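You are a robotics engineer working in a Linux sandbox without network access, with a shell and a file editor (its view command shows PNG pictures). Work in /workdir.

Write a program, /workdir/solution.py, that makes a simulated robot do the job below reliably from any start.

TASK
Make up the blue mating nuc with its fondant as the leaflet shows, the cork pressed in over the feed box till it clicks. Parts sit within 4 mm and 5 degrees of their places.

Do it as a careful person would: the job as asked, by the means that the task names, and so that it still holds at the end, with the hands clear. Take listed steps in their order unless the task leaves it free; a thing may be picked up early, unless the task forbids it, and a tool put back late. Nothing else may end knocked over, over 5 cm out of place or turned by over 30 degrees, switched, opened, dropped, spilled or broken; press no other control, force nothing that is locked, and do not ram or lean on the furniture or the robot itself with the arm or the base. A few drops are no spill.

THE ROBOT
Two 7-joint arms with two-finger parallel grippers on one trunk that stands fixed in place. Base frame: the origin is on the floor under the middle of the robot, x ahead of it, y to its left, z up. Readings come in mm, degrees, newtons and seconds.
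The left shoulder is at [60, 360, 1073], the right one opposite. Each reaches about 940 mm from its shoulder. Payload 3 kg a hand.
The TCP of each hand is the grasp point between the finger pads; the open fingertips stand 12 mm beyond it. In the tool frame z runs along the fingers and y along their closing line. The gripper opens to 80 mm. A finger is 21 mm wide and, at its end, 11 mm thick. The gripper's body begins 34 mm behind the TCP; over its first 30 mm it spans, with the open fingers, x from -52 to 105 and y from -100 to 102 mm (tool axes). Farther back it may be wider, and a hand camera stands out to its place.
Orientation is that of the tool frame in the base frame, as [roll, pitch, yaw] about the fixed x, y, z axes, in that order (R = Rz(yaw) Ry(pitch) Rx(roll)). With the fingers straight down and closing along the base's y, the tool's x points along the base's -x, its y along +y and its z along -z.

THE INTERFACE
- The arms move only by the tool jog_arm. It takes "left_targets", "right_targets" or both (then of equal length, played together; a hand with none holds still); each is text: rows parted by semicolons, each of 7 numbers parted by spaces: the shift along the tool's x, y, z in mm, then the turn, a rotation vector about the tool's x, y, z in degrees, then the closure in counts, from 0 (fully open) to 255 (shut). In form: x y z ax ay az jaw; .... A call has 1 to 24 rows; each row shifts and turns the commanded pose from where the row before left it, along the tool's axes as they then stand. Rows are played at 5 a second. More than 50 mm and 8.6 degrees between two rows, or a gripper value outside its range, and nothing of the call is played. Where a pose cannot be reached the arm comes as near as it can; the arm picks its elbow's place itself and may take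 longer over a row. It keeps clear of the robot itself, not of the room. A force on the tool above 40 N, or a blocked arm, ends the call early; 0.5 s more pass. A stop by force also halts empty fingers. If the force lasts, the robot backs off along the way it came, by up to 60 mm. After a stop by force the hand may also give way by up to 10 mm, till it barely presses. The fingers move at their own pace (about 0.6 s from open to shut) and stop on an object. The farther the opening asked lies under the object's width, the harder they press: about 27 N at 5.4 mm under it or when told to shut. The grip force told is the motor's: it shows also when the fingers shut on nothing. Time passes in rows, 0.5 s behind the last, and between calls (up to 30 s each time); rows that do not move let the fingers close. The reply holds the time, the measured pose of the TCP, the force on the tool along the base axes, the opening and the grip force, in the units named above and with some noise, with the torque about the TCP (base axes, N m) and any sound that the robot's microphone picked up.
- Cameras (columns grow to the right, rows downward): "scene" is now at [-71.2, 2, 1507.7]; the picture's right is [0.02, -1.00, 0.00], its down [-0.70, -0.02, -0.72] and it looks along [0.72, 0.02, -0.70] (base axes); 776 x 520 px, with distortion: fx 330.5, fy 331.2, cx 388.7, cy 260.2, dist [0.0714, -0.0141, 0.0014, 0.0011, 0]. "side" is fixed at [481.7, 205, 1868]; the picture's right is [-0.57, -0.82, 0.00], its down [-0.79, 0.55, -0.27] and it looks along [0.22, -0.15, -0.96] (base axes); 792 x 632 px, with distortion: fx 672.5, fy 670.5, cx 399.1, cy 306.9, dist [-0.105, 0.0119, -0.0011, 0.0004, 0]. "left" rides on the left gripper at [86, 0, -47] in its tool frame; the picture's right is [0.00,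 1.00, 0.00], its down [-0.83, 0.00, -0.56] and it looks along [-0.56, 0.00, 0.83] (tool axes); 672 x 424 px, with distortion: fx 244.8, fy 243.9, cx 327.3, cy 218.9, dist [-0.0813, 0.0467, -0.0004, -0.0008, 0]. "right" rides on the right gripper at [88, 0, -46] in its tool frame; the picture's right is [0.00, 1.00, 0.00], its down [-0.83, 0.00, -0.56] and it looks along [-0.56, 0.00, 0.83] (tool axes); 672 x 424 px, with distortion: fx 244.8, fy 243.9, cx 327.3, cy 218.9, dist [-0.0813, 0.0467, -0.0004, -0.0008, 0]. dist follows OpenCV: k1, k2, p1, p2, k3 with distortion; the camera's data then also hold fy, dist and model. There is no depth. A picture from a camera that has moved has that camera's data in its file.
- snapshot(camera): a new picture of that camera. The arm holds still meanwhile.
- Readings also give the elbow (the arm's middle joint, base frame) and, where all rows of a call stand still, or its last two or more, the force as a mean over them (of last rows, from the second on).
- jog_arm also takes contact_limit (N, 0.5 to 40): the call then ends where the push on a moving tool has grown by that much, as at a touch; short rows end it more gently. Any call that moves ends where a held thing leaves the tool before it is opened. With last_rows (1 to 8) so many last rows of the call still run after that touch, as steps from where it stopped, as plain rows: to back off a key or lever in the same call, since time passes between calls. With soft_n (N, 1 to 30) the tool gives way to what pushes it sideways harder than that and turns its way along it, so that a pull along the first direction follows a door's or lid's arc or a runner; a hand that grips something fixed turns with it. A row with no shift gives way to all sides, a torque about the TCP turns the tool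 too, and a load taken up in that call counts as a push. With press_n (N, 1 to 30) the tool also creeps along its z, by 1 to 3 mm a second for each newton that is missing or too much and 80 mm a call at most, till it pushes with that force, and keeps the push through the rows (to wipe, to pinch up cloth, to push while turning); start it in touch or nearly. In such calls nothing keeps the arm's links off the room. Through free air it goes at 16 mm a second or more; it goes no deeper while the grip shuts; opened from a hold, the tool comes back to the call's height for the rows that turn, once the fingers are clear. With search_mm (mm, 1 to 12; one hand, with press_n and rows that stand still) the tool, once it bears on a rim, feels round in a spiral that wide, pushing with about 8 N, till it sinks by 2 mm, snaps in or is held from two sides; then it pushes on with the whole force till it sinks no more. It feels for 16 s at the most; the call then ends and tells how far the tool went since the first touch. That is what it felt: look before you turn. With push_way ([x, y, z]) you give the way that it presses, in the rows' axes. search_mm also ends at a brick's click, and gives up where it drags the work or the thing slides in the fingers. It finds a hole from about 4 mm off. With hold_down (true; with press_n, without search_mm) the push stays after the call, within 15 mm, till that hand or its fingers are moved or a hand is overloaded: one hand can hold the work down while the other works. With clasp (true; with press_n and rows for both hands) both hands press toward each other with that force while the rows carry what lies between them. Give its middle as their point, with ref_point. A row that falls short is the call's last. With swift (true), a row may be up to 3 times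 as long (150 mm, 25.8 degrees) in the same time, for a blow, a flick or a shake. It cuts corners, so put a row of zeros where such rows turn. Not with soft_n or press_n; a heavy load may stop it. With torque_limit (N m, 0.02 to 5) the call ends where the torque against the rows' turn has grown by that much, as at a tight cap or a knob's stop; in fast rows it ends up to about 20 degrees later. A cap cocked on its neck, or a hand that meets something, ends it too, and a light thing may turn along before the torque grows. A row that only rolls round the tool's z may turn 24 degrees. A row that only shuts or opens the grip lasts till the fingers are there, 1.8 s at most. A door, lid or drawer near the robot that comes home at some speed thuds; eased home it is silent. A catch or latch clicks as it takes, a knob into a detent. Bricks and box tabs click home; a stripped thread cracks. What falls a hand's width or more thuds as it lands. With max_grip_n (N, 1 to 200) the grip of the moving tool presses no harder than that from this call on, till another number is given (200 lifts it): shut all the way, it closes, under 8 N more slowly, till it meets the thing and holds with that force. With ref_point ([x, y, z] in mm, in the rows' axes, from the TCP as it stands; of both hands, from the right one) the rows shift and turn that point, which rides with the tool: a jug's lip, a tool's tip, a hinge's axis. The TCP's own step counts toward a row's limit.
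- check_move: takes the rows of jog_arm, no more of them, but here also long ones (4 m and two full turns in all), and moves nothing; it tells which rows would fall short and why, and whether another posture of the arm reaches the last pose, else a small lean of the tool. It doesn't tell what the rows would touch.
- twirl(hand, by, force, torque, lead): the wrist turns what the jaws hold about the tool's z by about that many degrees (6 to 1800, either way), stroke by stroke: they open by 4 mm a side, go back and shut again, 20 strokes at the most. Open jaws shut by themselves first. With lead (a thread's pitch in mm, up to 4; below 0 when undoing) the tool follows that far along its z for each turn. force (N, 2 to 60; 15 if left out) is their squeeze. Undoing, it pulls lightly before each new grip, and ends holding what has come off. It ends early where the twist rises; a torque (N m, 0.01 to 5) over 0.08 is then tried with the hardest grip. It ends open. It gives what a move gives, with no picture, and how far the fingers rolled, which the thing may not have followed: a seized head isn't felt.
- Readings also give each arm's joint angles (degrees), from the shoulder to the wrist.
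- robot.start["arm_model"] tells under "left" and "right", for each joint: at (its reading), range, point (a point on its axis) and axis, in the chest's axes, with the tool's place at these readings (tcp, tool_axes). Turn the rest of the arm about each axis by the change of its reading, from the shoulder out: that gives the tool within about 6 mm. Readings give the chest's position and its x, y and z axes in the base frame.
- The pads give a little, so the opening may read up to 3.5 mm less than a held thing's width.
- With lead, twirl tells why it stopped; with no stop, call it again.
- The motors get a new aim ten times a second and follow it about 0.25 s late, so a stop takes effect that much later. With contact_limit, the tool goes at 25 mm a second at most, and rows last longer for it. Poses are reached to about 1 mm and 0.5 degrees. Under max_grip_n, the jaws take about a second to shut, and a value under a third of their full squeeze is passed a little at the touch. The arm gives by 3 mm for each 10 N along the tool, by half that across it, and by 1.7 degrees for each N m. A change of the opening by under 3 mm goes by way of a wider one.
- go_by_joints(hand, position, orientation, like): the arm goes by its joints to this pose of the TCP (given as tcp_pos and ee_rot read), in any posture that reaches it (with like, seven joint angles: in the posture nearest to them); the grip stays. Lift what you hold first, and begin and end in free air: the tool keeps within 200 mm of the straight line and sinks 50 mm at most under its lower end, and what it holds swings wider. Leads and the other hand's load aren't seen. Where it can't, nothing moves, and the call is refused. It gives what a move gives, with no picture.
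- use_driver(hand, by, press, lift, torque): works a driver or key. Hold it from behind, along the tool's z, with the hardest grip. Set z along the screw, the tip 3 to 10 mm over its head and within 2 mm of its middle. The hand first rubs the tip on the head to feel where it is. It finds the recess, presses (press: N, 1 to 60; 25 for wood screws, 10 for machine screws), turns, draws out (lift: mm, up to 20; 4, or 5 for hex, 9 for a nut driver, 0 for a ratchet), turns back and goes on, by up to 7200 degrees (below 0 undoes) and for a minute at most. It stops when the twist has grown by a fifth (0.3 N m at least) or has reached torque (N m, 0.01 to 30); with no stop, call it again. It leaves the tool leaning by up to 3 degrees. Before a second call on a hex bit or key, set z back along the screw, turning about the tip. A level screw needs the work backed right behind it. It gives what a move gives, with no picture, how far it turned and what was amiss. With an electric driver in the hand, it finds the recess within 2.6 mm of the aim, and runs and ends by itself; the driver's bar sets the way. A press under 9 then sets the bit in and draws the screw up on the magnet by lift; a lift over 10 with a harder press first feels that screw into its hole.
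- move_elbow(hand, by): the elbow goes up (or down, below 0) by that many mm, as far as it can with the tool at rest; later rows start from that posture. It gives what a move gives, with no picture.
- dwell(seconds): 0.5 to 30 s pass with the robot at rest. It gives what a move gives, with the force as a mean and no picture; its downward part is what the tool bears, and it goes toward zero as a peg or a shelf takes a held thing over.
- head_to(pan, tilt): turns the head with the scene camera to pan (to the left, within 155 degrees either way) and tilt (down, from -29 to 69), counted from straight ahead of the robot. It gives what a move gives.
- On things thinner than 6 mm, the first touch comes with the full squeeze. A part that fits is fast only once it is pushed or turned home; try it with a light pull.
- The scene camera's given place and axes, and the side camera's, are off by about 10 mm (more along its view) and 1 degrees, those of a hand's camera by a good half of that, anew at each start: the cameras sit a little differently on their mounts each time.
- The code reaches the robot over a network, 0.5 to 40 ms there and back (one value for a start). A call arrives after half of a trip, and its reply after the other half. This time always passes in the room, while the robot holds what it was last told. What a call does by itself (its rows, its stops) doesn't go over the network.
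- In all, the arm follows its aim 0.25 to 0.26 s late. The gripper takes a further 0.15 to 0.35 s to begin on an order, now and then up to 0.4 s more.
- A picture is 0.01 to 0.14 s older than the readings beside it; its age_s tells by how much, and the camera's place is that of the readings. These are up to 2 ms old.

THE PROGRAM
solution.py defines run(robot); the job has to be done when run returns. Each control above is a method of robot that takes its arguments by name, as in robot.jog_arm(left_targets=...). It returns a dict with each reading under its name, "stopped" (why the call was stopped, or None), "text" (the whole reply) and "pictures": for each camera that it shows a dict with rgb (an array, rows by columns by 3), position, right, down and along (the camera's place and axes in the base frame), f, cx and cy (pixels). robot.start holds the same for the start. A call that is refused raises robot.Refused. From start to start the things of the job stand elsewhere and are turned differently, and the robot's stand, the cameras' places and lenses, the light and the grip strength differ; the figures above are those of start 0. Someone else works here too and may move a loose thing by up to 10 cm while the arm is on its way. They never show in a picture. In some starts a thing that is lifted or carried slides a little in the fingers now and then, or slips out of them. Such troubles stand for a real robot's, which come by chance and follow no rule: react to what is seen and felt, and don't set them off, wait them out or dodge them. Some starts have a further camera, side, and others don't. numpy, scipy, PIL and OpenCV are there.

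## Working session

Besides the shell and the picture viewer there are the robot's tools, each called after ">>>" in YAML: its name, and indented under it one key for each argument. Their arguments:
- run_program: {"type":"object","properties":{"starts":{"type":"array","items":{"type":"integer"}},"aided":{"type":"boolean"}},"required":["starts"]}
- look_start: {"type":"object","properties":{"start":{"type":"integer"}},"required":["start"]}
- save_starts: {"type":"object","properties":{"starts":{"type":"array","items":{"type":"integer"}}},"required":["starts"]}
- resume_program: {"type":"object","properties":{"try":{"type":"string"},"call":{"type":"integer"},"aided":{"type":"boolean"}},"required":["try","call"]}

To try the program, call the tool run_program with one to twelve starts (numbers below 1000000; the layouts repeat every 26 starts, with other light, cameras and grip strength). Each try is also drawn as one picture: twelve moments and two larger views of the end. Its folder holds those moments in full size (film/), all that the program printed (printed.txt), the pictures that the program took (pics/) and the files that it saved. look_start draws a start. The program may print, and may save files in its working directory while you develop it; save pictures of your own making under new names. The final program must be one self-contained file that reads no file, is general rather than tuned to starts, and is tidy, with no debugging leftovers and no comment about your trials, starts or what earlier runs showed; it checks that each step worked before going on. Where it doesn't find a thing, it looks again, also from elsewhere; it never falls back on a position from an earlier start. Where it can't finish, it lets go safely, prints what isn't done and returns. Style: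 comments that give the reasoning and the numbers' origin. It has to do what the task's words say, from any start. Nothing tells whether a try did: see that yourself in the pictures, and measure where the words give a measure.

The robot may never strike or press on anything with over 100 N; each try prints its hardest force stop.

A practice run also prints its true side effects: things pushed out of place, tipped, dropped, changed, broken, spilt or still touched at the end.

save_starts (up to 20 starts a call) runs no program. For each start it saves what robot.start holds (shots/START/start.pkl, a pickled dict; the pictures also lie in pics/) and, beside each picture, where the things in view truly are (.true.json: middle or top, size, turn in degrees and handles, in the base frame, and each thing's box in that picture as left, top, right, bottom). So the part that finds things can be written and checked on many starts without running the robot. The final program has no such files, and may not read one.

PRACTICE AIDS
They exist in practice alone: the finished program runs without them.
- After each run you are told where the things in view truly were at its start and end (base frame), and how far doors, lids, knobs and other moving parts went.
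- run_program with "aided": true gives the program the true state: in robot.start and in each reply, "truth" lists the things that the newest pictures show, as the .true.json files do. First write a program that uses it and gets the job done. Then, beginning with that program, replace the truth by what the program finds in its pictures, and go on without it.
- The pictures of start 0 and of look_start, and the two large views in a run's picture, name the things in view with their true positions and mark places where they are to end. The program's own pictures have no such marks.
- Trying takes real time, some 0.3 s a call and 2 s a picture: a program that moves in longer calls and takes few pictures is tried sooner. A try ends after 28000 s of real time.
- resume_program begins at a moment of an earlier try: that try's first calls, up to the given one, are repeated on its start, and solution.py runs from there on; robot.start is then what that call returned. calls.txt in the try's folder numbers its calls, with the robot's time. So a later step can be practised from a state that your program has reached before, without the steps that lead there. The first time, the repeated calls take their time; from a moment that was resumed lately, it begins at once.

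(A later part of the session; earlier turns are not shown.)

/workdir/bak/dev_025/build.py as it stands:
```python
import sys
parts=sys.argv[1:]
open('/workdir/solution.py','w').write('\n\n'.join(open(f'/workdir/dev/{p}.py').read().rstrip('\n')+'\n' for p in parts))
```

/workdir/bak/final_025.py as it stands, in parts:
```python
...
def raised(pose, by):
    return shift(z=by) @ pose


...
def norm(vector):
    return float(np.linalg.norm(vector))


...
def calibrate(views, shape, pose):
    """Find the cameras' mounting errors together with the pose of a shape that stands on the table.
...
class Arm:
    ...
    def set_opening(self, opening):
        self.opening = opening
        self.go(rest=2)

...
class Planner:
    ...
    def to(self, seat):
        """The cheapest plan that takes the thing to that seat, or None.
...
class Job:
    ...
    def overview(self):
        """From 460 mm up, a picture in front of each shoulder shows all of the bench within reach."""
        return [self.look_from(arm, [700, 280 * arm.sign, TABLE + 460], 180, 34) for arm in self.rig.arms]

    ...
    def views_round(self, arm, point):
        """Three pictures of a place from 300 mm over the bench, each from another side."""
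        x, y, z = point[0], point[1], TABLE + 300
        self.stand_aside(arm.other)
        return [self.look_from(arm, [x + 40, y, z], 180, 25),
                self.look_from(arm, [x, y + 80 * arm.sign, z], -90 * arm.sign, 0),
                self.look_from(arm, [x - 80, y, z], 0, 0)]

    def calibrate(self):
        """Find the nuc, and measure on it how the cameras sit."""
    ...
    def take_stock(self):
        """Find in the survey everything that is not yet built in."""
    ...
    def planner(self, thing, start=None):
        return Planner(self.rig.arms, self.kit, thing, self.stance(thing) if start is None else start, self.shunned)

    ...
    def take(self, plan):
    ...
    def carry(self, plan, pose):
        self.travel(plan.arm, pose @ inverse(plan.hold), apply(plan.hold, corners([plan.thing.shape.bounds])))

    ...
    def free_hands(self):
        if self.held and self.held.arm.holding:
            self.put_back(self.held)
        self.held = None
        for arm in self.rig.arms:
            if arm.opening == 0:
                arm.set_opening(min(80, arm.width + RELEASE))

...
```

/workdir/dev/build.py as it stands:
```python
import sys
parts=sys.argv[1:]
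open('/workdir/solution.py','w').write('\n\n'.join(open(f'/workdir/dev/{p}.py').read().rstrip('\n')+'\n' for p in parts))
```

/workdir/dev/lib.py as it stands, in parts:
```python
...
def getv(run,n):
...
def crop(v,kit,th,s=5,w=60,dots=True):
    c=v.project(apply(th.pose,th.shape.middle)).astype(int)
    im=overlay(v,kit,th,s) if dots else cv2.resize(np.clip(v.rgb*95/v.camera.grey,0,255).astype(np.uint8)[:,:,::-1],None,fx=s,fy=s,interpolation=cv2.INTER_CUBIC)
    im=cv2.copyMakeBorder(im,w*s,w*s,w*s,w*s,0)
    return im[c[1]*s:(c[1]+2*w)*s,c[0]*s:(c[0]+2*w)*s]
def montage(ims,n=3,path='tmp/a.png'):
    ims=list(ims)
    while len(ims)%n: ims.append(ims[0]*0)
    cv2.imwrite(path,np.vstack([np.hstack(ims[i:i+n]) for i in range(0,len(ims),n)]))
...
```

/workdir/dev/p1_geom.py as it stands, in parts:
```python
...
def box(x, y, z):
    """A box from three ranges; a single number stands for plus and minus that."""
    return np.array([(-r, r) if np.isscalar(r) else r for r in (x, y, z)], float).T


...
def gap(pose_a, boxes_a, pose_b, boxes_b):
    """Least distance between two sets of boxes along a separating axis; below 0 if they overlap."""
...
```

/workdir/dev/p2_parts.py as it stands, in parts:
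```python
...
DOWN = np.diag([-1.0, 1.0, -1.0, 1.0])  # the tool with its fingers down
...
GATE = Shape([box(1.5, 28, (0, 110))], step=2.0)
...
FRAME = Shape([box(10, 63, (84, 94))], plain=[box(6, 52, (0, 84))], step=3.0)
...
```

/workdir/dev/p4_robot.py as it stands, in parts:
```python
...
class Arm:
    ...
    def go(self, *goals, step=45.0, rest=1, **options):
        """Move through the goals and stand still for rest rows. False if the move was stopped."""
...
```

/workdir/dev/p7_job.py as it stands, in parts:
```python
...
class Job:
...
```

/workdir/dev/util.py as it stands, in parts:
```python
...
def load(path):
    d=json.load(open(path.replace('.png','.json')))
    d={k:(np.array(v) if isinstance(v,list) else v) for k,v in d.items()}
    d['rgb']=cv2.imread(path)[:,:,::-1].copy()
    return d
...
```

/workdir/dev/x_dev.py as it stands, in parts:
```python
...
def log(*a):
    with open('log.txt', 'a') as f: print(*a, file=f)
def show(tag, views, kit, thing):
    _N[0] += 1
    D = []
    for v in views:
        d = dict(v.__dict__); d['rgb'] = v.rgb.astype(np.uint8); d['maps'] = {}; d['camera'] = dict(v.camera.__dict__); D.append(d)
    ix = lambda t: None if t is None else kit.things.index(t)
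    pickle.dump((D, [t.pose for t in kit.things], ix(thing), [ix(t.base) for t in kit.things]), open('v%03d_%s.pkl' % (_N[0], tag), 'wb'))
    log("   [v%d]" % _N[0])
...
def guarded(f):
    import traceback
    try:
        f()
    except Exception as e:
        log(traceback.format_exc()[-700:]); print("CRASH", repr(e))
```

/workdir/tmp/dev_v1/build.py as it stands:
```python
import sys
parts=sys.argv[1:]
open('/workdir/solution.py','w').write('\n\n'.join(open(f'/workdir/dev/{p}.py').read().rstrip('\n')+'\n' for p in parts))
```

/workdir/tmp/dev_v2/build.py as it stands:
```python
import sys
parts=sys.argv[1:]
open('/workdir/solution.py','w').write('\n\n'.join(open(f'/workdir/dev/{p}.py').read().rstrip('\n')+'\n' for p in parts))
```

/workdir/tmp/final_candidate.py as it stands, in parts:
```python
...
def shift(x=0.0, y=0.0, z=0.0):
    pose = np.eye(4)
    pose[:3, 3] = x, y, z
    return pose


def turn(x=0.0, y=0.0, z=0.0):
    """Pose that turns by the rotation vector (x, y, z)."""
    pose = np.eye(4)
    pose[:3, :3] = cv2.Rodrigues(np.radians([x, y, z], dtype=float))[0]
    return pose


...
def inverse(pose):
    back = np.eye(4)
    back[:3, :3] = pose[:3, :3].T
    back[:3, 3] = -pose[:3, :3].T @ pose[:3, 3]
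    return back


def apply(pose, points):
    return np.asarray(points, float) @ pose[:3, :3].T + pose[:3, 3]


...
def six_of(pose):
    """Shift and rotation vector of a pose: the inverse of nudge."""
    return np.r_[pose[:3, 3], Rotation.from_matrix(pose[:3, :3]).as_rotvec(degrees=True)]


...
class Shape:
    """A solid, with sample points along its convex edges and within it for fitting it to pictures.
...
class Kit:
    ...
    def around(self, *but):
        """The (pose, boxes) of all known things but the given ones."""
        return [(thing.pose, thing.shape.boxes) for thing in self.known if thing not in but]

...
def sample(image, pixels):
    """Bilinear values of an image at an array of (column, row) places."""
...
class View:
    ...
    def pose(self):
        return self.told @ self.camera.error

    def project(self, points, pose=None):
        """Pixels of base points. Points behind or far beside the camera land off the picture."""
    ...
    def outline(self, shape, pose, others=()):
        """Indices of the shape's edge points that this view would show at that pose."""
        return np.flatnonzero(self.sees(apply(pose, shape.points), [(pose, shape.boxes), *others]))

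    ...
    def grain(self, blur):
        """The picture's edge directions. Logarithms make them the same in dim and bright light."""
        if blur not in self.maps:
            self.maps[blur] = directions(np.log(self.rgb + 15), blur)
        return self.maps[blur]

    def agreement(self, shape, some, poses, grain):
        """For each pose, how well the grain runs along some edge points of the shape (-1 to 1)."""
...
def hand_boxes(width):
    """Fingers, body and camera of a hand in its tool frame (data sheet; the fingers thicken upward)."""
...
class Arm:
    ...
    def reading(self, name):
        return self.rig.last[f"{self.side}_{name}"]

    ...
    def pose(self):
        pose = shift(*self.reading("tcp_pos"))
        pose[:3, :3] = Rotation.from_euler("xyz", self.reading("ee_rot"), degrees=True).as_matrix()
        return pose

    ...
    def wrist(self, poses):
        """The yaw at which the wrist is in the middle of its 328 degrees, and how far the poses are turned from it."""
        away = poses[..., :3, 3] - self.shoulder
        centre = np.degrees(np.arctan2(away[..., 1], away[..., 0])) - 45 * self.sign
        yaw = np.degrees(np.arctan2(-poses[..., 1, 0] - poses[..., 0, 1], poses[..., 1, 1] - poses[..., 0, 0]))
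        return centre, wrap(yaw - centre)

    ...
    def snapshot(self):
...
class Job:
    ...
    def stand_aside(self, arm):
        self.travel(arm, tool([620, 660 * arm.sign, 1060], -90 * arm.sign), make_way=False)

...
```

View /workdir/tmp/a.png

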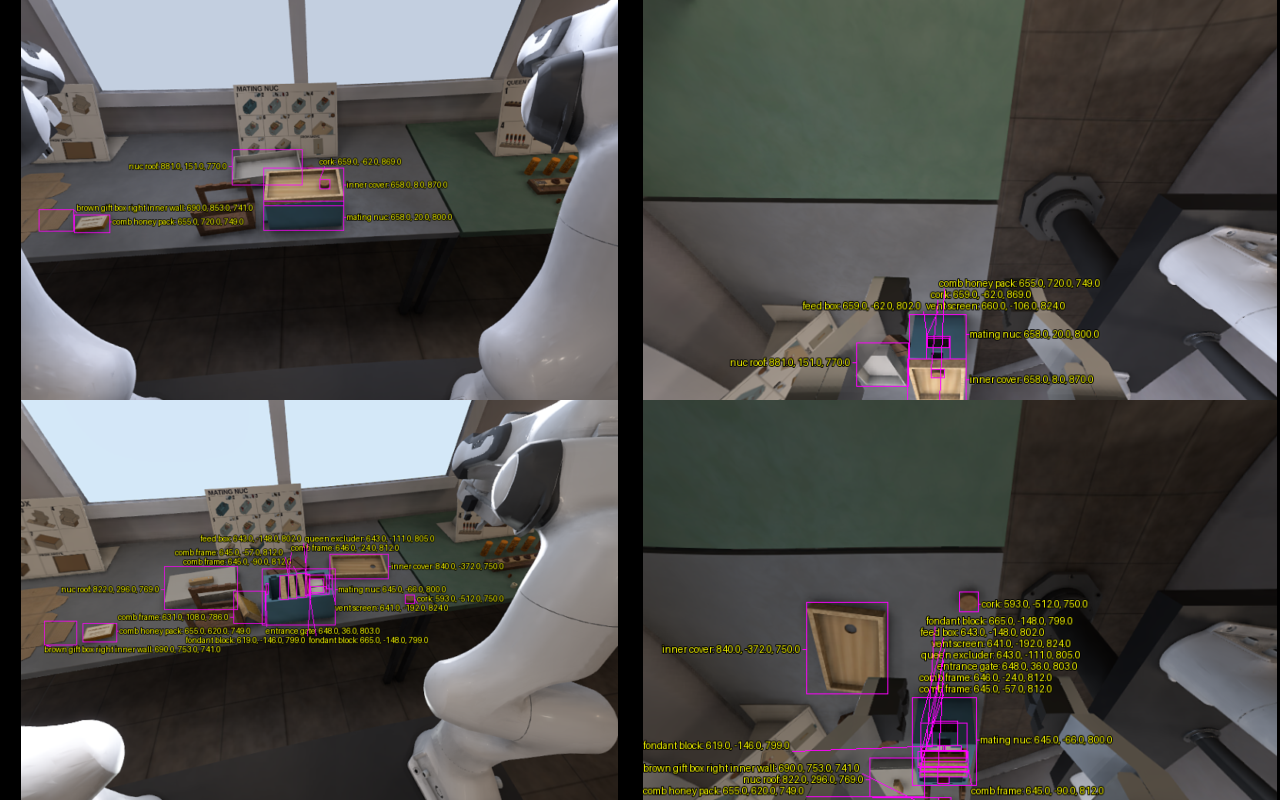

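```bash
cd /workdir; export OMP_NUM_THREADS=1; cat > tmp/q.py <<'EOF'
exec(open('dev/lib.py').read())
ims=[]
def raw(v): return np.clip(v.rgb*95/v.camera.grey,0,255).astype(np.uint8)[:,:,::-1]
V,kit,th=getv('025_start158',49); ims+=[raw(v) for v in V]
for n in (50,51):
    V,kit,th=getv('025_start158',n); ims.append(raw(V[-1]))
V,kit,th=getv('025_start158',38); 
ims.append(crop(V[-1],kit,th,4,53,False)); V,kit,th=getv('025_start158',4); ims[-1]=cv2.resize(np.hstack([ims[-1],crop(V[-1],kit,th,4,53,False)]),(672,424))
V,kit,th=getv('025_start158',8); a=crop(V[-1],kit,th,4,53,False); V,kit,th=getv('025_start158',12); ims.append(cv2.resize(np.hstack([a,crop(V[-1],kit,th,4,53,False)]),(672,424)))
montage(ims,2)
EOF
python3 tmp/q.py; python3 -c "
import json
for t in json.load(open('shots/0/pics/000_scene.true.json'))['things']: print(t)" 2>&1 | cut -c1-230 | head -24
```

```text
{'name': 'mating nuc', 'centre': [648.0, 25.0, 800.0], 'size': [270.0, 142.0, 120.0], 'yaw': -92.0, 'tilt': 0, 'foot_top_z': [740.0, 860.0], 'box': [348, 230, 440, 293]}
{'name': 'comb frame', 'centre': [653.0, 388.0, 811.0], 'size': [20.0, 126.0, 94.0], 'yaw': -87.0, 'tilt': 0, 'foot_top_z': [764.0, 858.0], 'box': [260, 232, 280, 280]}
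{'name': 'comb frame', 'centre': [655.0, 343.0, 811.0], 'size': [20.0, 126.0, 94.0], 'yaw': -87.0, 'tilt': 0, 'foot_top_z': [764.0, 858.0], 'box': [276, 232, 295, 280]}
{'name': 'comb frame', 'centre': [657.0, 298.0, 811.0], 'size': [20.0, 126.0, 94.0], 'yaw': -87.0, 'tilt': 0, 'foot_top_z': [764.0, 858.0], 'box': [292, 231, 310, 279]}
{'name': 'comb frame', 'centre': [660.0, 253.0, 811.0], 'size': [20.0, 126.0, 94.0], 'yaw': -87.0, 'tilt': 0, 'foot_top_z': [764.0, 858.0], 'box': [308, 230, 325, 278]}
{'name': 'entrance gate', 'centre': [815.0, 87.0, 801.0], 'size': [3.0, 56.0, 110.0], 'yaw': -80.0, 'tilt': 2, 'foot_top_z': [746.0, 856.0], 'box': [372, 208, 376, 231]}
{'name': 'queen excluder', 'centre': [825.0, 33.0, 799.0], 'size': [3.0, 118.0, 106.0], 'yaw': -80.0, 'tilt': 2, 'foot_top_z': [746.0, 852.0], 'box': [386, 202, 393, 231]}
{'name': 'vent screen', 'centre': [834.0, -22.0, 780.0], 'size': [3.0, 76.0, 68.0], 'yaw': -80.0, 'tilt': 2, 'foot_top_z': [746.0, 814.0], 'box': [404, 213, 409, 231]}
{'name': 'feed box', 'centre': [609.0, -191.0, 790.0], 'size': [68.0, 108.0, 100.0], 'yaw': -92.0, 'tilt': 0, 'foot_top_z': [740.0, 840.0], 'box': [450, 248, 483, 298]}
{'name': 'fondant block', 'centre': [618.0, -368.0, 783.0], 'size': [52.0, 42.0, 86.0], 'yaw': -164.0, 'tilt': 0, 'foot_top_z': [740.0, 826.0], 'box': [512, 255, 542, 289]}
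{'name': 'fondant block', 'centre': [645.0, -286.0, 783.0], 'size': [52.0, 42.0, 86.0], 'yaw': -120.0, 'tilt': 0, 'foot_top_z': [740.0, 826.0], 'box': [483, 248, 509, 282]}
{'name': 'inner cover', 'centre': [868.0, -251.0, 750.0], 'size': [246.0, 142.0, 21.0], 'yaw': 96.0, 'tilt': 0, 'foot_top_z': [740.0, 761.0], 'box': [432, 211, 513, 245]}
{'name': 'nuc roof', 'centre': [858.0, 320.0, 769.0], 'size': [262.0, 158.0, 58.0], 'yaw': 87.0, 'tilt': 0, 'foot_top_z': [740.0, 798.0], 'box': [268, 211, 351, 248]}
{'name': 'cork', 'centre': [703.0, -150.0, 750.0], 'size': [34.0, 34.0, 20.0], 'yaw': -82.0, 'tilt': 0, 'foot_top_z': [740.0, 760.0], 'box': [441, 254, 452, 264]}
{'name': 'frame stand', 'centre': [656.0, 320.0, 796.0], 'size': [180.0, 132.0, 112.0], 'yaw': -87.0, 'tilt': 0, 'foot_top_z': [740.0, 852.0], 'box': [255, 231, 330, 289]}
```

View /workdir/tmp/a.png

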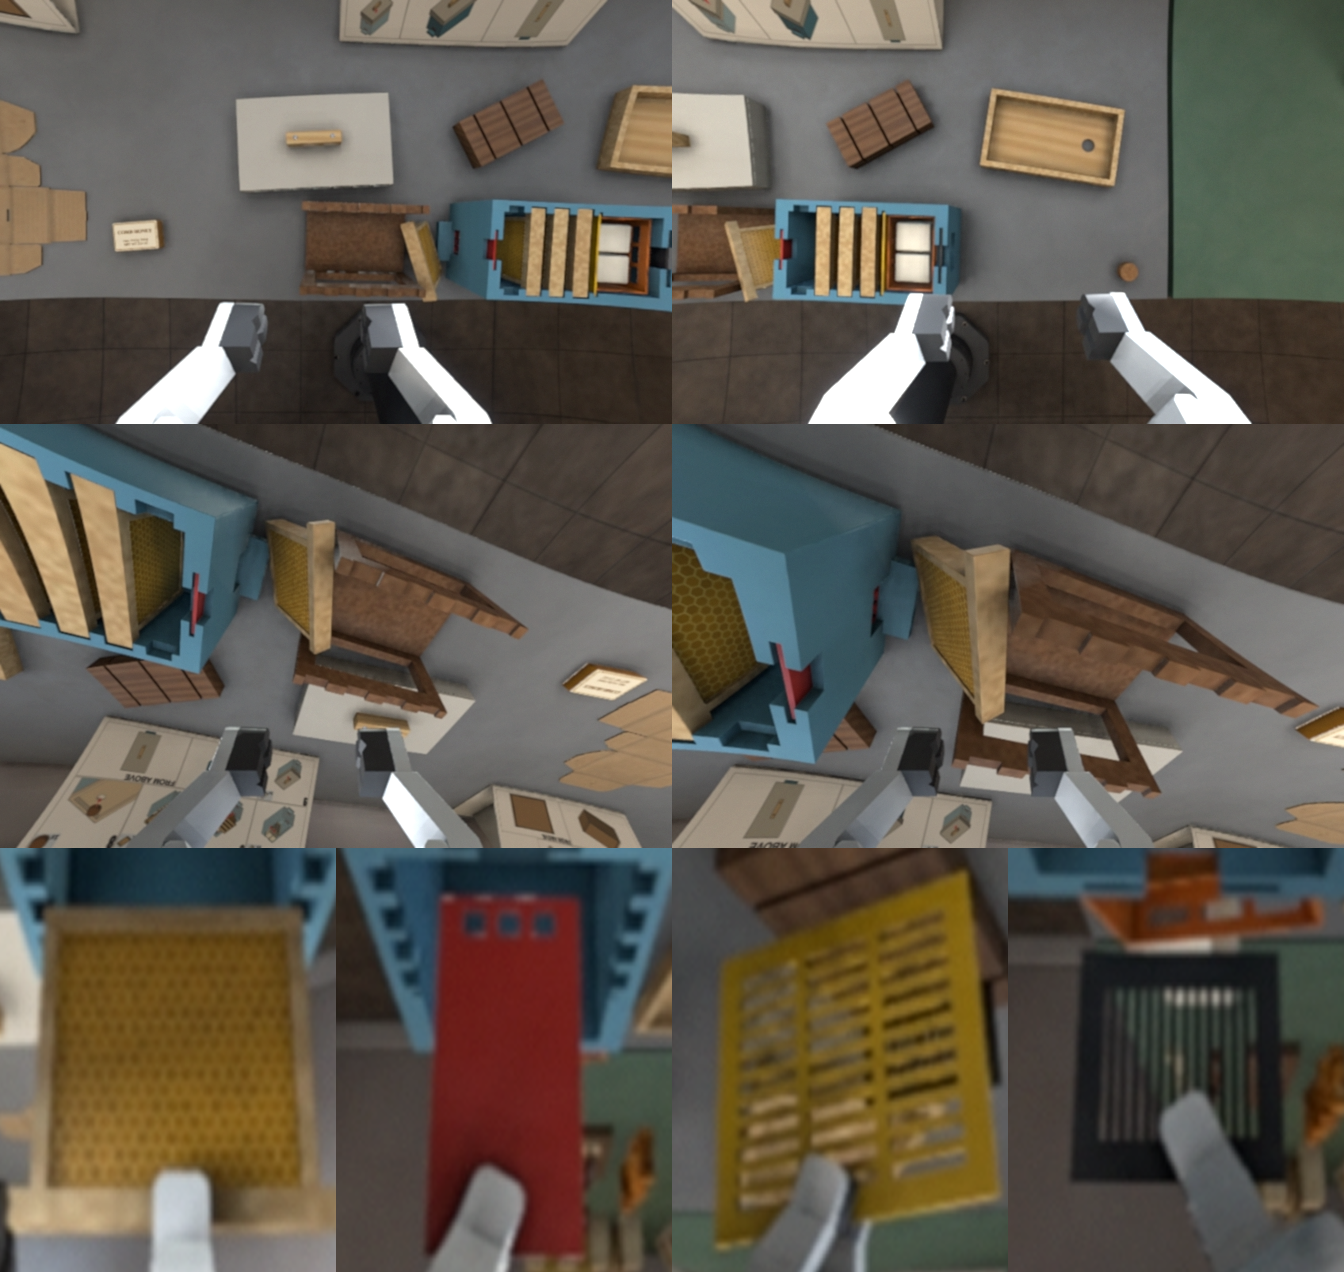

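```bash
cd /workdir; cat > dev/x_exp.py <<'EOF'
def run(robot):
    job = Job(robot); rig = job.rig; L, R = rig.arms
    def hand(arm, y, tilt, yaw, x=600, z=1080):
        return shift(x, y * arm.sign, z) @ turn(x=-tilt * arm.sign) @ turn(z=yaw) @ DOWN
    def tell(tag, arm, goal):
        log(tag, arm.side, 'roll', np.round(arm.wrist(goal)[1]), 'off', six_of(inverse(goal) @ arm.pose), np.round(arm.reading('joint angles')), 'elbow', np.round(arm.reading('elbow')))
    job.stand_aside(R)
    for tilt in (45, 90):
        for yaw in (0, 60, 0, -60, -120, -180, -240, -120):
            g = hand(L, 40, tilt, yaw)
            L.go(g, rest=2); tell(f'tilt {tilt} yaw {yaw}', L, g)
    r = robot.check_move(left_targets='0 0 0 0 0 200 0')
    log({k: v for k, v in r.items() if k != 'pictures'})
    r = robot.check_move(left_targets='0 0 10 0 0 10 0')
    log(r['text'])
    # facing, fingers crossed
    L.opening = R.opening = 50
    L.go(hand(L, 40, 90, -90), rest=2); R.go(hand(R, 200, 90, 0), rest=2)
    for y in (60, 20, 0, -20, -40, -50):
        g = hand(R, y, 90, 0); R.go(g, step=10, rest=2); tell(f'facing {y}', R, g)
    R.go(hand(R, 200, 90, 0), rest=2)
    # at right angles, the camera sides apart
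    L.go(hand(L, 40, 45, -90), rest=2); R.go(hand(R, 200, 45, 90), rest=2)
    for y in (60, 20, 0, -10):
        g = hand(R, y, 45, 90); R.go(g, step=10, rest=2); tell(f'square {y} gap {gap(L.pose, hand_boxes(50), R.pose, hand_boxes(50)):.0f}', R, g)
    robot.snapshot(camera='scene')
_run = run
def run(robot): guarded(lambda: _run(robot))
EOF
python3 dev/build.py p1_geom p2_parts p3_vision p4_robot p5_find p6_plan p7_job x_dev x_exp; head -3 runs/021_start136/calls.txt | cut -c1-150
```

```text
1 5.9 s jog_arm
2 6.6 s jog_arm
3 6.7 s snapshot
```

>>> resume_program:
  try: "021_start136"
  call: 1

```text
start 136: the program ran to its end; ended at 106 s after 37 calls; force stops 0; side effects: none; picture: runs/026_start136/film.png
truly, at the start (base frame, mm): mating nuc middle [632.0, -59.0, 800.0], turned -91.0 degrees; comb frame middle [621.0, 301.0, 811.0], turned -81.0 degrees; comb frame middle [629.0, 257.0, 811.0], turned -81.0 degrees; comb frame middle [636.0, 212.0, 811.0], turned -81.0 degrees; comb frame middle [643.0, 168.0, 811.0], turned -81.0 degrees; entrance gate middle [805.0, -34.0, 801.0], turned -87.0 degrees; queen excluder middle [807.0, -89.0, 799.0], turned -87.0 degrees; vent screen middle [810.0, -145.0, 780.0], turned -87.0 degrees; feed box middle [658.0, -256.0, 790.0], turned -76.0 degrees; fondant block middle [557.0, -288.0, 783.0], turned 89.0 degrees; fondant block middle [709.0, -356.0, 783.0], turned -147.0 degrees; inner cover middle [851.0, -429.0, 750.0], turned 90.0 degrees; nuc roof middle [889.0, 169.0, 769.0], turned 81.0 degrees; cork middle [623.0, -491.0, 750.0], turned 117.0 degrees; frame stand middle [632.0, 235.0, 796.0], turned -81.0 degrees; slotted block middle [807.0, -91.0, 753.0], turned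 -87.0 degrees
truly, at the end (base frame, mm): mating nuc middle [632.0, -59.0, 800.0], turned -91.0 degrees; comb frame middle [621.0, 301.0, 811.0], turned -81.0 degrees; comb frame middle [629.0, 257.0, 811.0], turned -81.0 degrees; comb frame middle [636.0, 212.0, 811.0], turned -81.0 degrees; comb frame middle [643.0, 168.0, 811.0], turned -81.0 degrees; entrance gate middle [805.0, -34.0, 801.0], turned -87.0 degrees; queen excluder middle [807.0, -89.0, 799.0], turned -87.0 degrees; vent screen middle [810.0, -145.0, 780.0], turned -87.0 degrees; feed box middle [658.0, -256.0, 790.0], turned -76.0 degrees; fondant block middle [557.0, -288.0, 783.0], turned 89.0 degrees; fondant block middle [709.0, -356.0, 783.0], turned -147.0 degrees; inner cover middle [851.0, -429.0, 750.0], turned 90.0 degrees; nuc roof middle [889.0, 169.0, 769.0], turned 81.0 degrees; cork middle [623.0, -491.0, 750.0], turned 117.0 degrees; frame stand middle [632.0, 235.0, 796.0], turned -81.0 degrees; slotted block middle [807.0, -91.0, 753.0], turned -87.0 degrees
```

```bash
cd /workdir; cut -c1-260 runs/026_start136/log.txt | sed 's/  */ /g'; ls runs/026_start136/pics
```

```text
 at right 9.7 [ 620. -660. 1060. 0. 0. 90.] [ -13. 16. -17. 99. 5. 66. -122.]
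tilt 45 yaw 0 left roll 76.0 off [-0.2 -0.8 -0.4 0.1 0.1 0.1] [ 16. 8. 6. 115. 55. 52. -11.] elbow [ 179. 316. 1375.]
tilt 45 yaw 60 left roll 136.0 off [ 0.5 -0.6 0.3 0.1 0.1 0.1] [ 18. 7. 4. 115. 55. 52. 49.] elbow [ 172. 315. 1376.]
tilt 45 yaw 0 left roll 76.0 off [ 0.5 -1.2 -0.2 0.2 0.1 0.1] [ 16. 7. 7. 115. 55. 52. -11.] elbow [ 174. 318. 1376.]
tilt 45 yaw -60 left roll 16.0 off [-1.1 -0.4 -0.4 -0.1 0.1 0.3] [ 14. 7. 9. 115. 54. 52. -71.] elbow [ 174. 317. 1376.]
tilt 45 yaw -120 left roll -44.0 off [-0.7 0.4 -0.5 0.1 0.1 0. ] [ 11. 7. 12. 115. 54. 52. -130.] elbow [ 173. 321. 1376.]
tilt 45 yaw -180 left roll -104.0 off [-0.6 0.8 0.1 -0.2 0.1 0.1] [ 9. 7. 14. 116. 54. 51. -191.] elbow [ 176. 320. 1374.]
tilt 45 yaw -240 left roll -164.0 off [ 0.3 1. 0. -0.1 -0.1 0.1] [ -54. 48. 88. 119. -12. 36. -209.] elbow [ 264. 499. 1282.]
tilt 45 yaw -120 left roll -44.0 off [ 0.2 -0.1 -0.2 0.2 -0. 0.1] [ -48. 25. 78. 118. 26. 39. -115.] elbow [ 220. 418. 1354.]
tilt 90 yaw 0 left roll 76.0 off [ 0.7 -0.4 0.6 -0.1 0.1 0.2] [-46. 33. 68. 120. 81. 56. -46.] elbow [ 252. 448. 1324.]
tilt 90 yaw 60 left roll 136.0 off [ 1.1 -0.1 0.5 -0. -0.1 0.2] [-43. 30. 64. 120. 83. 59. 14.] elbow [ 245. 436. 1328.]
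tilt 90 yaw 0 left roll 76.0 off [ 0.9 -1.2 0.1 0.1 0.3 -0. ] [-46. 33. 68. 120. 81. 57. -46.] elbow [ 253. 451. 1321.]
tilt 90 yaw -60 left roll 16.0 off [-1.1 -0.6 0.5 0.1 0.2 0.2] [ -47. 35. 70. 120. 79. 54. -105.] elbow [ 256. 456. 1314.]
tilt 90 yaw -120 left roll -44.0 off [-0.1 0.5 1.1 0. 0. -0. ] [ -50. 40. 75. 120. 75. 49. -164.] elbow [ 261. 480. 1299.]
tilt 90 yaw -180 left roll -104.0 off [-0.4 0.9 0.9 -0.1 -0.2 0.3] [ -56. 69. 88. 124. 43. 28. -209.] elbow [ 295. 561. 1181.]
 HEARD 65.8 ['left hand out of reach, approached as far as the arm can: row 14 (row 14: joint 2, 7 at its end (1 is at the shoulder); short by 2.0 mm and 4.0 degrees)'] None
tilt 90 yaw -240 left roll -164.0 off [ 2.6 3. 1.6 3.1 -3.2 -4.7] [ -56. 98. 91. 126. -32. 22. -209.] elbow [ 302. 574. 1031.]
tilt 90 yaw -120 left roll -44.0 off [ 0.6 -0.7 -0.2 -0.2 -0.2 0.4] [ -57. 82. 90. 126. 18. 21. -133.] elbow [ 303. 577. 1114.]
{'stopped': None, 'text': 'left hand would fall short: row 1 (row 1: joint 2, 7 at its end (1 is at the shoulder); short by 1.0 mm and 95.0 degrees; another posture of the arm reaches the last pose)', 'left hand would fall short': 'row 1 (row 1: joint 2, 7 at 
every row is in reach
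facing 60 right roll -74.0 off [ 0.9 0.1 -0.1 0.2 0.1 -0.1] [ 8. 14. 4. 121. 97. 81. -46.] elbow [ 219. -333. 1358.]
facing 20 right roll -77.0 off [-0.4 -1.5 -0.2 0.2 -0. -0.1] [ 10. 16. 6. 119. 100. 78. -46.] elbow [ 221. -324. 1355.]
facing 0 right roll -79.0 off [-0.9 -0.9 -0.8 0.2 0.1 -0.1] [ 11. 17. 7. 117. 101. 76. -46.] elbow [ 226. -314. 1350.]
facing -20 right roll -80.0 off [-0.9 -1.4 -1. 0.2 -0. -0.1] [ 13. 18. 8. 116. 102. 74. -46.] elbow [ 229. -310. 1347.]
facing -40 right roll -82.0 off [-0.7 -0.3 0.2 0.2 -0. -0.1] [ 14. 19. 9. 114. 104. 72. -46.] elbow [ 232. -303. 1343.]
facing -50 right roll -82.0 off [ 0. 0. -0.1 0.2 -0. -0.1] [ 15. 20. 9. 114. 104. 71. -46.] elbow [ 232. -303. 1343.]
square 60 gap 49 right roll 16.0 off [-0.6 -1.2 -0.1 -0.1 -0. 0.1] [ 13. 6. 8. 116. 54. 54. -102.] elbow [ 170. -324. 1378.]
square 20 gap 21 right roll 13.0 off [ 0.2 -0.4 -0.6 -0.1 -0. 0.1] [ 15. 9. 10. 114. 54. 50. -99.] elbow [ 180. -314. 1374.]
square 0 gap 8 right roll 11.0 off [-0.7 -0.3 -1.1 -0.1 -0. 0.1] [ 16. 10. 10. 112. 54. 49. -97.] elbow [ 186. -308. 1369.]
square -10 gap -0 right roll 11.0 off [-1.6 -0.3 -0.7 -0.1 -0. 0.1] [ 17. 11. 11. 111. 54. 48. -96.] elbow [ 188. -306. 1370.]
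053_scene.json
053_scene.png
```

```bash
cd /workdir; export OMP_NUM_THREADS=1; cat > tmp/q.py <<'EOF'
exec(open('dev/lib.py').read())
import re
def rect(v,pose,x,yr,zr,s=4):
    Y,Z=np.meshgrid(np.arange(-yr,yr,1/s),np.arange(zr[1],zr[0],-1/s))
    P=np.stack([Y*0+x,Y,Z],-1)
    return sample(v.rgb*95/v.camera.grey,v.project(apply(pose,P)))
acc={}
for f in sorted(glob.glob('runs/02[45]_*/v*_hold.pkl')):
    try: V,kit,th=getv(f.split('/')[1],f.split('/v')[1][:3])
    except Exception as e: continue
    if th.shape not in (GATE,FRAME) or th.pose is None: continue
    v=V[1]; side=np.sign(apply(inverse(th.pose),v.pose[:3,3])[0])
    for x in ((1.5,) if th.shape is GATE else (6,1)):
        acc.setdefault((th.name,x),[]).append(rect(v,th.pose,side*x,70,(-10,115)))
ims=[]
for k,a in acc.items():
    im=np.clip(np.median(a,0),0,255).astype(np.uint8)[:,:,::-1].copy(); print(k,len(a))
    for y in range(-60,61,10): cv2.line(im,((y+70)*4,490),((y+70)*4,499),(255,255,255)); cv2.line(im,((y+70)*4,250),((y+70)*4,256),(255,255,255))
    for z in range(0,111,10): cv2.line(im,(0,(115-z)*4),(12,(115-z)*4),(255,255,255)); cv2.line(im,(275,(115-z)*4),(285,(115-z)*4),(255,255,255))
    ims.append(im)
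montage(ims,3)
rows=[]
for f in glob.glob('runs/02[0-5]_*/log.txt'):
    for l in open(f):
        m=re.match(r'\s+at (\w+) [\d.]+ \[(.*?)\] \[(.*?)\]',l)
        if m: rows.append([1 if m[1]=='left' else -1]+list(map(float,m[2].split()))+list(map(float,m[3].split())))
R=np.unique(np.array(rows),axis=0); s=R[:,0]; az=np.arctan2(R[:,2]-360*s,R[:,1]-60)
roll=R[:,6]-(np.degrees(az)-45*s)
Z=np.array([(turn(z=r[6])@turn(r[4],r[5])@DOWN)[:3,2] for r in R]); side=np.degrees(np.arcsin(-Z[:,0]*np.sin(az)+Z[:,1]*np.cos(az)))
j=R[:,13]+45
for name,A in (('old',np.c_[roll,s]),('new',np.c_[roll,s,side])):
    c=np.linalg.lstsq(A,j,rcond=None)[0]; e=j-A@c; print(name,np.round(c*100)/1,len(e),e.std(),np.percentile(np.abs(e),[50,90,99]))
print(R[:,13].min(),R[:,13].max(),np.percentile(np.abs(side),[50,90,99]))
EOF
python3 tmp/q.py
```

```text
('entrance gate', 1.5) 26
('comb frame', 6) 95
('comb frame', 1) 95
old [   9. -116.] 3129 58.72176080816902 [ 63.01 104.78 131.22]
new [   8. -159.   -7.] 3129 58.70993001856979 [ 63.23 104.38 131.62]
-185.0 104.0 [ 0.   28.44 29.85]
```

View /workdir/tmp/a.png

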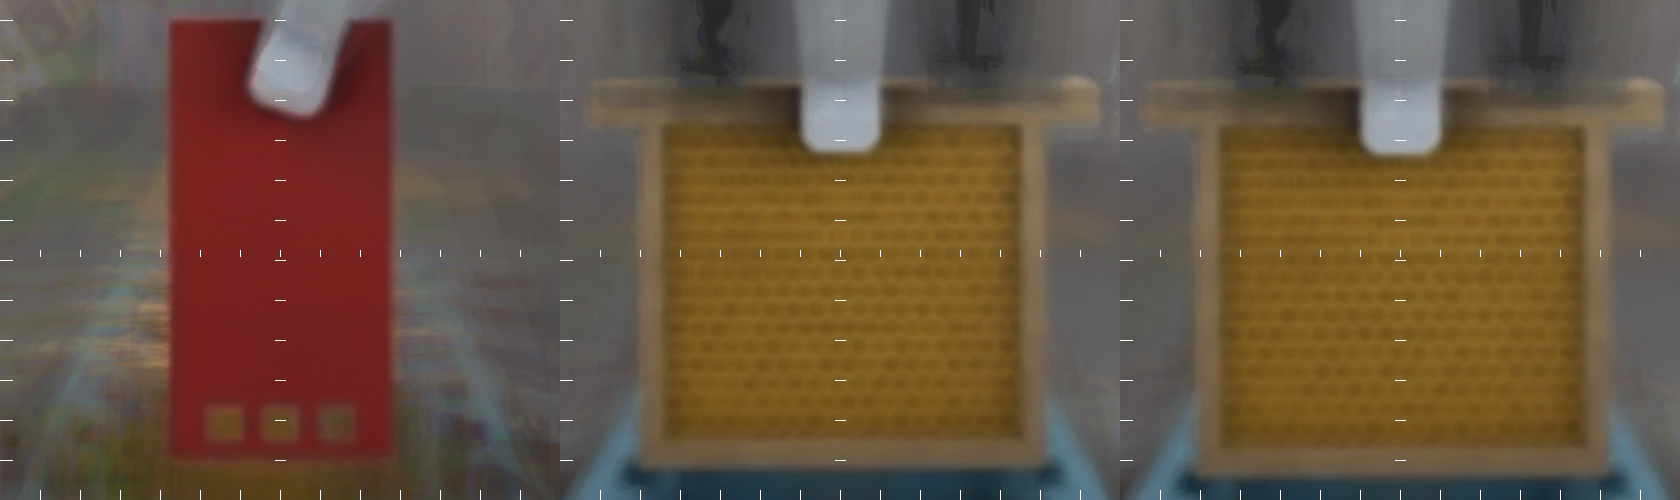

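```bash
cd /workdir; export OMP_NUM_THREADS=1; cat > tmp/q.py <<'EOF'
exec(open('dev/lib.py').read())
import re
rows=[]
for f in glob.glob('runs/02[0-5]_*/log.txt'):
    for l in open(f):
        m=re.match(r'\s+at (\w+) [\d.]+ \[(.*?)\] \[(.*?)\]',l)
        if m: rows.append([1 if m[1]=='left' else -1]+list(map(float,m[2].split()))+list(map(float,m[3].split())))
R=np.unique(np.array(rows),axis=0); s=R[:,0]; az=np.arctan2(R[:,2]-360*s,R[:,1]-60)
roll=R[:,6]-(np.degrees(az)-45*s)
Z=np.array([(turn(z=r[6])@turn(r[4],r[5])@DOWN)[:3,2] for r in R]); side=np.degrees(np.arcsin(-Z[:,0]*np.sin(az)+Z[:,1]*np.cos(az)))
j=(R[:,13]+45)*s
for name,A in (('old',np.c_[roll,s]),('new',np.c_[roll,s,side])):
    c=np.linalg.lstsq(A,j,rcond=None)[0]; e=j-A@c; print(name,np.round(c*100)/1,len(e),e.std(),np.percentile(np.abs(e),[50,90,99]))
# frame
S=[]
for f in sorted(glob.glob('runs/025_*/v*_hold.pkl'))+sorted(glob.glob('runs/025_*/v*_take.pkl'))[::2]:
    try: V,kit,th=getv(f.split('/')[1],f.split('/v')[1][:3])
    except Exception as e: continue
    if th.shape is FRAME and th.pose is not None: S.append((V,kit,th,'hold' in f))
print(len(S))
def whole(t,w,b,h,f): return Shape([box(10,63,(84,94)),box(t,w,(0,84))],[box((f,11),w-b,(h,84)),box((-11,-f),w-b,(h,84))],step=3.0)
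def score(p):
    sh=whole(*p); tot=0
    for V,kit,th,held in S[::2]:
        for v in V:
            idx=v.outline(sh,th.pose,kit.around(th)); idx=idx[sh.points[idx,2]<83]
            if len(idx): tot+=len(idx)*v.agreement(sh,idx,th.pose[None],v.grain(0.7))[0]
    return round(tot)
for t in (6,7,8,9,10): print(t,[score((t,w,6,6,1)) for w in (49,50,51,52)])
EOF
python3 tmp/q.py
```

```text
old [  91. -959.] 3129 14.433554893149903 [ 9.45 25.35 30.57]
new [  95. -303.  102.] 3129 5.971671791854057 [ 3.73  9.53 18.66]
101
6 [2409, 2647, 2635, 2318]
7 [2509, 2737, 2691, 2354]
8 [2587, 2819, 2779, 2487]
9 [2869, 3182, 3181, 2881]
10 [3272, 3512, 3368, 2915]
```

```bash
cd /workdir
cat > dev/x_exp.py <<'EOF'
def run(robot):
    job = Job(robot); rig = job.rig; kit = job.kit
    job.calibrate(); job.take_stock()
    rng = np.random.default_rng(int(kit.nuc.pose[0, 3] * 100))
    steps = {s.thing: s for s in job.steps()}
    names = {"roof": "nuc roof"}
    for thing in (kit.gate, kit.excluder, kit.vent, kit.frames[0], kit.fondant[0], kit.cork, kit.feed_box, kit.cover, kit.roof):
        try:
            job.fresh = True
            if thing.pose is None or not (plan := job.planner(thing).to(steps[thing].entry)):
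                continue
            job.take(plan)
            part = rng.uniform(0.25, 0.8)
            goal = steps[thing].entry @ plan.twin
            goal[:3, 3] = (1 - part) * plan.origin[:3, 3] + part * goal[:3, 3]
            goal[2, 3] = kit.cruise
            job.carry(plan, goal @ turn(*rng.normal(0, 5, 3)))
            plan.arm.set_opening(min(80, plan.grip.width + 20)); job.held = None
            plan.arm.go(raised(plan.arm.aim, 50), rest=3)
            views = job.overview()
            truth = [t for t in rig.last["truth"] if t["name"] == names.get(thing.name, thing.name)] if isinstance(rig.last["truth"], list) else rig.last["truth"]
            if isinstance(truth, dict):
                truth = [t for t in truth["things"] if t["name"] == names.get(thing.name, thing.name)]
            known = [k.pose[:3, 3] for k in kit.known if k.name == thing.name]
            truth = max(truth, key=lambda t: min([norm(np.array(t["centre"][:2]) - k[:2]) for k in known], default=0))
            log("DROP", thing.name, list(goal[:3, 3].round()), truth)
            point = np.array(truth["centre"]) + rng.normal(0, 20, 3)
            views += job.views_round(rig.left if point[1] > 0 else rig.right, point)
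            show("drop", views, kit, thing)
        except Exception as e:
            log("FAIL", thing.name, repr(e))
            job.free_hands()
_run = run
def run(robot): guarded(lambda: _run(robot))
EOF
python3 dev/build.py p1_geom p2_parts p3_vision p4_robot p5_find p6_plan p7_job x_dev x_exp
```

```text
(no output)
```

>>> resume_program:
  try: "025_start151"
  call: 1
  aided: true

```text
start 151: the program ran to its end; ended at 346 s after 186 calls; force stops 0; side effects: none; picture: runs/027_start151/film.png
truly, at the start (base frame, mm): mating nuc middle [650.0, 62.0, 800.0], turned -94.0 degrees; comb frame middle [629.0, 421.0, 811.0], turned -76.0 degrees; comb frame middle [640.0, 378.0, 811.0], turned -76.0 degrees; comb frame middle [650.0, 334.0, 811.0], turned -76.0 degrees; comb frame middle [661.0, 290.0, 811.0], turned -76.0 degrees; entrance gate middle [816.0, 77.0, 801.0], turned -67.0 degrees; queen excluder middle [837.0, 26.0, 799.0], turned -67.0 degrees; vent screen middle [859.0, -25.0, 780.0], turned -67.0 degrees; feed box middle [619.0, -175.0, 790.0], turned -167.0 degrees; fondant block middle [735.0, -422.0, 783.0], turned 165.0 degrees; fondant block middle [716.0, -215.0, 783.0], turned -114.0 degrees; inner cover middle [832.0, -234.0, 750.0], turned -90.0 degrees; nuc roof middle [839.0, 292.0, 769.0], turned -90.0 degrees; cork middle [606.0, -307.0, 750.0], turned 24.0 degrees; frame stand middle [645.0, 356.0, 796.0], turned -76.0 degrees
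truly, at the end (base frame, mm): mating nuc middle [650.0, 63.0, 800.0], turned -94.0 degrees; comb frame middle [629.0, 422.0, 811.0], turned -76.0 degrees; comb frame middle [640.0, 378.0, 811.0], turned -76.0 degrees; comb frame middle [651.0, 334.0, 811.0], turned -76.0 degrees; comb frame middle [657.0, 137.0, 812.0], turned 86.0 degrees; entrance gate middle [697.0, 257.0, 747.0], turned 104.0 degrees; queen excluder middle [850.0, 38.0, 767.0], turned 142.0 degrees; vent screen middle [860.0, -28.0, 780.0], turned -67.0 degrees; feed box middle [641.0, -214.0, 774.0], turned 16.0 degrees; fondant block middle [735.0, -422.0, 783.0], turned 165.0 degrees; fondant block middle [725.0, -277.0, 783.0], turned 108.0 degrees; inner cover middle [832.0, -234.0, 750.0], turned -90.0 degrees; nuc roof middle [765.0, 134.0, 836.0], turned -91.0 degrees; cork middle [606.0, -307.0, 750.0], turned 24.0 degrees; slotted block middle [838.0, 24.0, 753.0], turned -67.0 degrees; frame stand middle [645.0, 356.0, 796.0], turned -76.0 degrees
truly, parts that move: brown gift box right inner wall turns from 90 (shut) to 0 (open) degrees: -0 at the start, -0 to -0 on the way, -0 at the end
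```

```bash
cd /workdir; grep "DROP\|FAIL\|Error\|^   \[v" runs/027_start151/log.txt | sed 's/np.float64//g' | cut -c1-240 | grep -A1 "DROP\|FAIL"; ls runs/027_start151/*drop*
```

```text
DROP entrance gate [(714.0), (133.0), (895.0)] {'name': 'entrance gate', 'centre': [696.0, 257.0, 747.0], 'size': [3.0, 56.0, 110.0], 'yaw': 104.0, 'tilt': 87, 'foot_top_z': [740.0, 755.0]}
   [v4]
--
DROP queen excluder [(731.0), (21.0), (895.0)] {'name': 'queen excluder', 'centre': [847.0, 39.0, 767.0], 'size': [3.0, 118.0, 106.0], 'yaw': 142.0, 'tilt': 90, 'foot_top_z': [766.0, 769.0]}
   [v7]
--
FAIL vent screen Trouble('the slotted block is not where it was')
   [v9]
--
DROP comb frame [(653.0), (131.0), (895.0)] {'name': 'comb frame', 'centre': [656.0, 136.0, 812.0], 'size': [20.0, 126.0, 94.0], 'yaw': 86.0, 'tilt': 0, 'foot_top_z': [765.0, 859.0]}
   [v11]
--
DROP fondant block [(684.0), (-129.0), (895.0)] {'name': 'fondant block', 'centre': [725.0, -277.0, 783.0], 'size': [52.0, 42.0, 86.0], 'yaw': 107.0, 'tilt': 180, 'foot_top_z': [740.0, 826.0]}
   [v14]
--
FAIL cork Trouble('the fingers met something')
   [v17]
--
DROP feed box [(631.0), (-99.0), (895.0)] {'name': 'feed box', 'centre': [641.0, -214.0, 774.0], 'size': [68.0, 108.0, 100.0], 'yaw': 16.0, 'tilt': 90, 'foot_top_z': [740.0, 808.0]}
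   [v19]
--
FAIL inner cover Trouble('the fingers met something')
   [v22]
--
DROP roof [(718.0), (137.0), (895.0)] {'name': 'nuc roof', 'centre': [765.0, 134.0, 836.0], 'size': [262.0, 158.0, 58.0], 'yaw': -91.0, 'tilt': 44, 'foot_top_z': [740.0, 933.0]}
   [v24]
runs/027_start151/v004_drop.pkl
runs/027_start151/v007_drop.pkl
runs/027_start151/v011_drop.pkl
runs/027_start151/v014_drop.pkl
runs/027_start151/v019_drop.pkl
runs/027_start151/v024_drop.pkl
```

>>> resume_program:
  try: "025_start153"
  call: 1
  aided: true

```text
start 153: the program ran to its end; ended at 415 s after 216 calls; force stops 0; side effects: none; picture: runs/028_start153/film.png
truly, at the start (base frame, mm): mating nuc middle [645.0, -32.0, 800.0], turned -92.0 degrees; comb frame middle [651.0, 291.0, 811.0], turned -86.0 degrees; comb frame middle [654.0, 246.0, 811.0], turned -86.0 degrees; comb frame middle [658.0, 202.0, 811.0], turned -86.0 degrees; comb frame middle [661.0, 157.0, 811.0], turned -86.0 degrees; entrance gate middle [841.0, -1.0, 801.0], turned -104.0 degrees; queen excluder middle [828.0, -54.0, 799.0], turned -104.0 degrees; vent screen middle [815.0, -108.0, 780.0], turned -104.0 degrees; feed box middle [616.0, -255.0, 790.0], turned 25.0 degrees; fondant block middle [728.0, -304.0, 783.0], turned 29.0 degrees; fondant block middle [611.0, -384.0, 783.0], turned -44.0 degrees; inner cover middle [852.0, -376.0, 750.0], turned 92.0 degrees; nuc roof middle [845.0, 216.0, 769.0], turned -83.0 degrees; cork middle [723.0, -519.0, 750.0], turned -19.0 degrees; frame stand middle [656.0, 224.0, 796.0], turned -86.0 degrees; comb honey pack middle [655.0, 620.0, 749.0], turned -85.0 degrees
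truly, at the end (base frame, mm): mating nuc middle [645.0, -32.0, 800.0], turned -92.0 degrees; comb frame middle [646.0, -36.0, 762.0], turned -153.0 degrees; comb frame middle [654.0, 246.0, 811.0], turned -86.0 degrees; comb frame middle [658.0, 202.0, 811.0], turned -86.0 degrees; comb frame middle [661.0, 158.0, 811.0], turned -86.0 degrees; entrance gate middle [649.0, -4.0, 773.0], turned -104.0 degrees; queen excluder middle [824.0, 11.0, 767.0], turned 110.0 degrees; vent screen middle [757.0, -158.0, 763.0], turned 121.0 degrees; feed box middle [616.0, -261.0, 790.0], turned 21.0 degrees; fondant block middle [728.0, -304.0, 783.0], turned 29.0 degrees; fondant block middle [614.0, -280.0, 787.0], turned 111.0 degrees; inner cover middle [840.0, -300.0, 750.0], turned -101.0 degrees; nuc roof middle [717.0, 8.0, 870.0], turned -95.0 degrees; cork middle [861.0, -373.0, 755.0], turned 67.0 degrees; slotted block middle [828.0, -56.0, 753.0], turned -104.0 degrees; frame stand middle [656.0, 224.0, 796.0], turned -86.0 degrees
truly, parts that move: brown gift box right inner wall turns from 90 (shut) to 0 (open) degrees: -0 at the start, -0 to -0 on the way, -0 at the end
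```

>>> resume_program:
  try: "025_start155"
  call: 1
  aided: true

```text
start 155: the program ran to its end; ended at 381 s after 192 calls; force stops 0; side effects: none; picture: runs/029_start155/film.png
truly, at the start (base frame, mm): mating nuc middle [632.0, 57.0, 800.0], turned -87.0 degrees; comb frame middle [625.0, 411.0, 811.0], turned -93.0 degrees; comb frame middle [623.0, 366.0, 811.0], turned -93.0 degrees; comb frame middle [620.0, 321.0, 811.0], turned -93.0 degrees; comb frame middle [618.0, 277.0, 811.0], turned -93.0 degrees; entrance gate middle [828.0, 93.0, 801.0], turned -68.0 degrees; queen excluder middle [848.0, 42.0, 799.0], turned -68.0 degrees; vent screen middle [869.0, -10.0, 780.0], turned -68.0 degrees; feed box middle [677.0, -416.0, 790.0], turned -145.0 degrees; fondant block middle [600.0, -279.0, 783.0], turned -34.0 degrees; fondant block middle [686.0, -263.0, 783.0], turned 89.0 degrees; inner cover middle [843.0, -214.0, 750.0], turned -82.0 degrees; nuc roof middle [820.0, 314.0, 769.0], turned -90.0 degrees; cork middle [686.0, -150.0, 750.0], turned -13.0 degrees; frame stand middle [622.0, 344.0, 796.0], turned -93.0 degrees
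truly, at the end (base frame, mm): mating nuc middle [632.0, 57.0, 800.0], turned -87.0 degrees; comb frame middle [625.0, 412.0, 811.0], turned -93.0 degrees; comb frame middle [623.0, 367.0, 811.0], turned -93.0 degrees; comb frame middle [620.0, 322.0, 811.0], turned -93.0 degrees; comb frame middle [574.0, 113.0, 872.0], turned -72.0 degrees; entrance gate middle [761.0, 151.0, 741.0], turned 176.0 degrees; queen excluder middle [641.0, 54.0, 861.0], turned 177.0 degrees; vent screen middle [830.0, -155.0, 746.0], turned -43.0 degrees; feed box middle [675.0, -123.0, 790.0], turned 103.0 degrees; fondant block middle [748.0, -199.0, 774.0], turned 34.0 degrees; fondant block middle [692.0, -273.0, 783.0], turned 74.0 degrees; inner cover middle [846.0, -214.0, 750.0], turned -83.0 degrees; nuc roof middle [849.0, 187.0, 770.0], turned -59.0 degrees; cork middle [773.0, -315.0, 756.0], turned -121.0 degrees; slotted block middle [850.0, 38.0, 753.0], turned -69.0 degrees; frame stand middle [622.0, 344.0, 796.0], turned -93.0 degrees
truly, parts that move: brown gift box right inner wall turns from 90 (shut) to 0 (open) degrees: -0 at the start, -0 to -0 on the way, -0 at the end
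```

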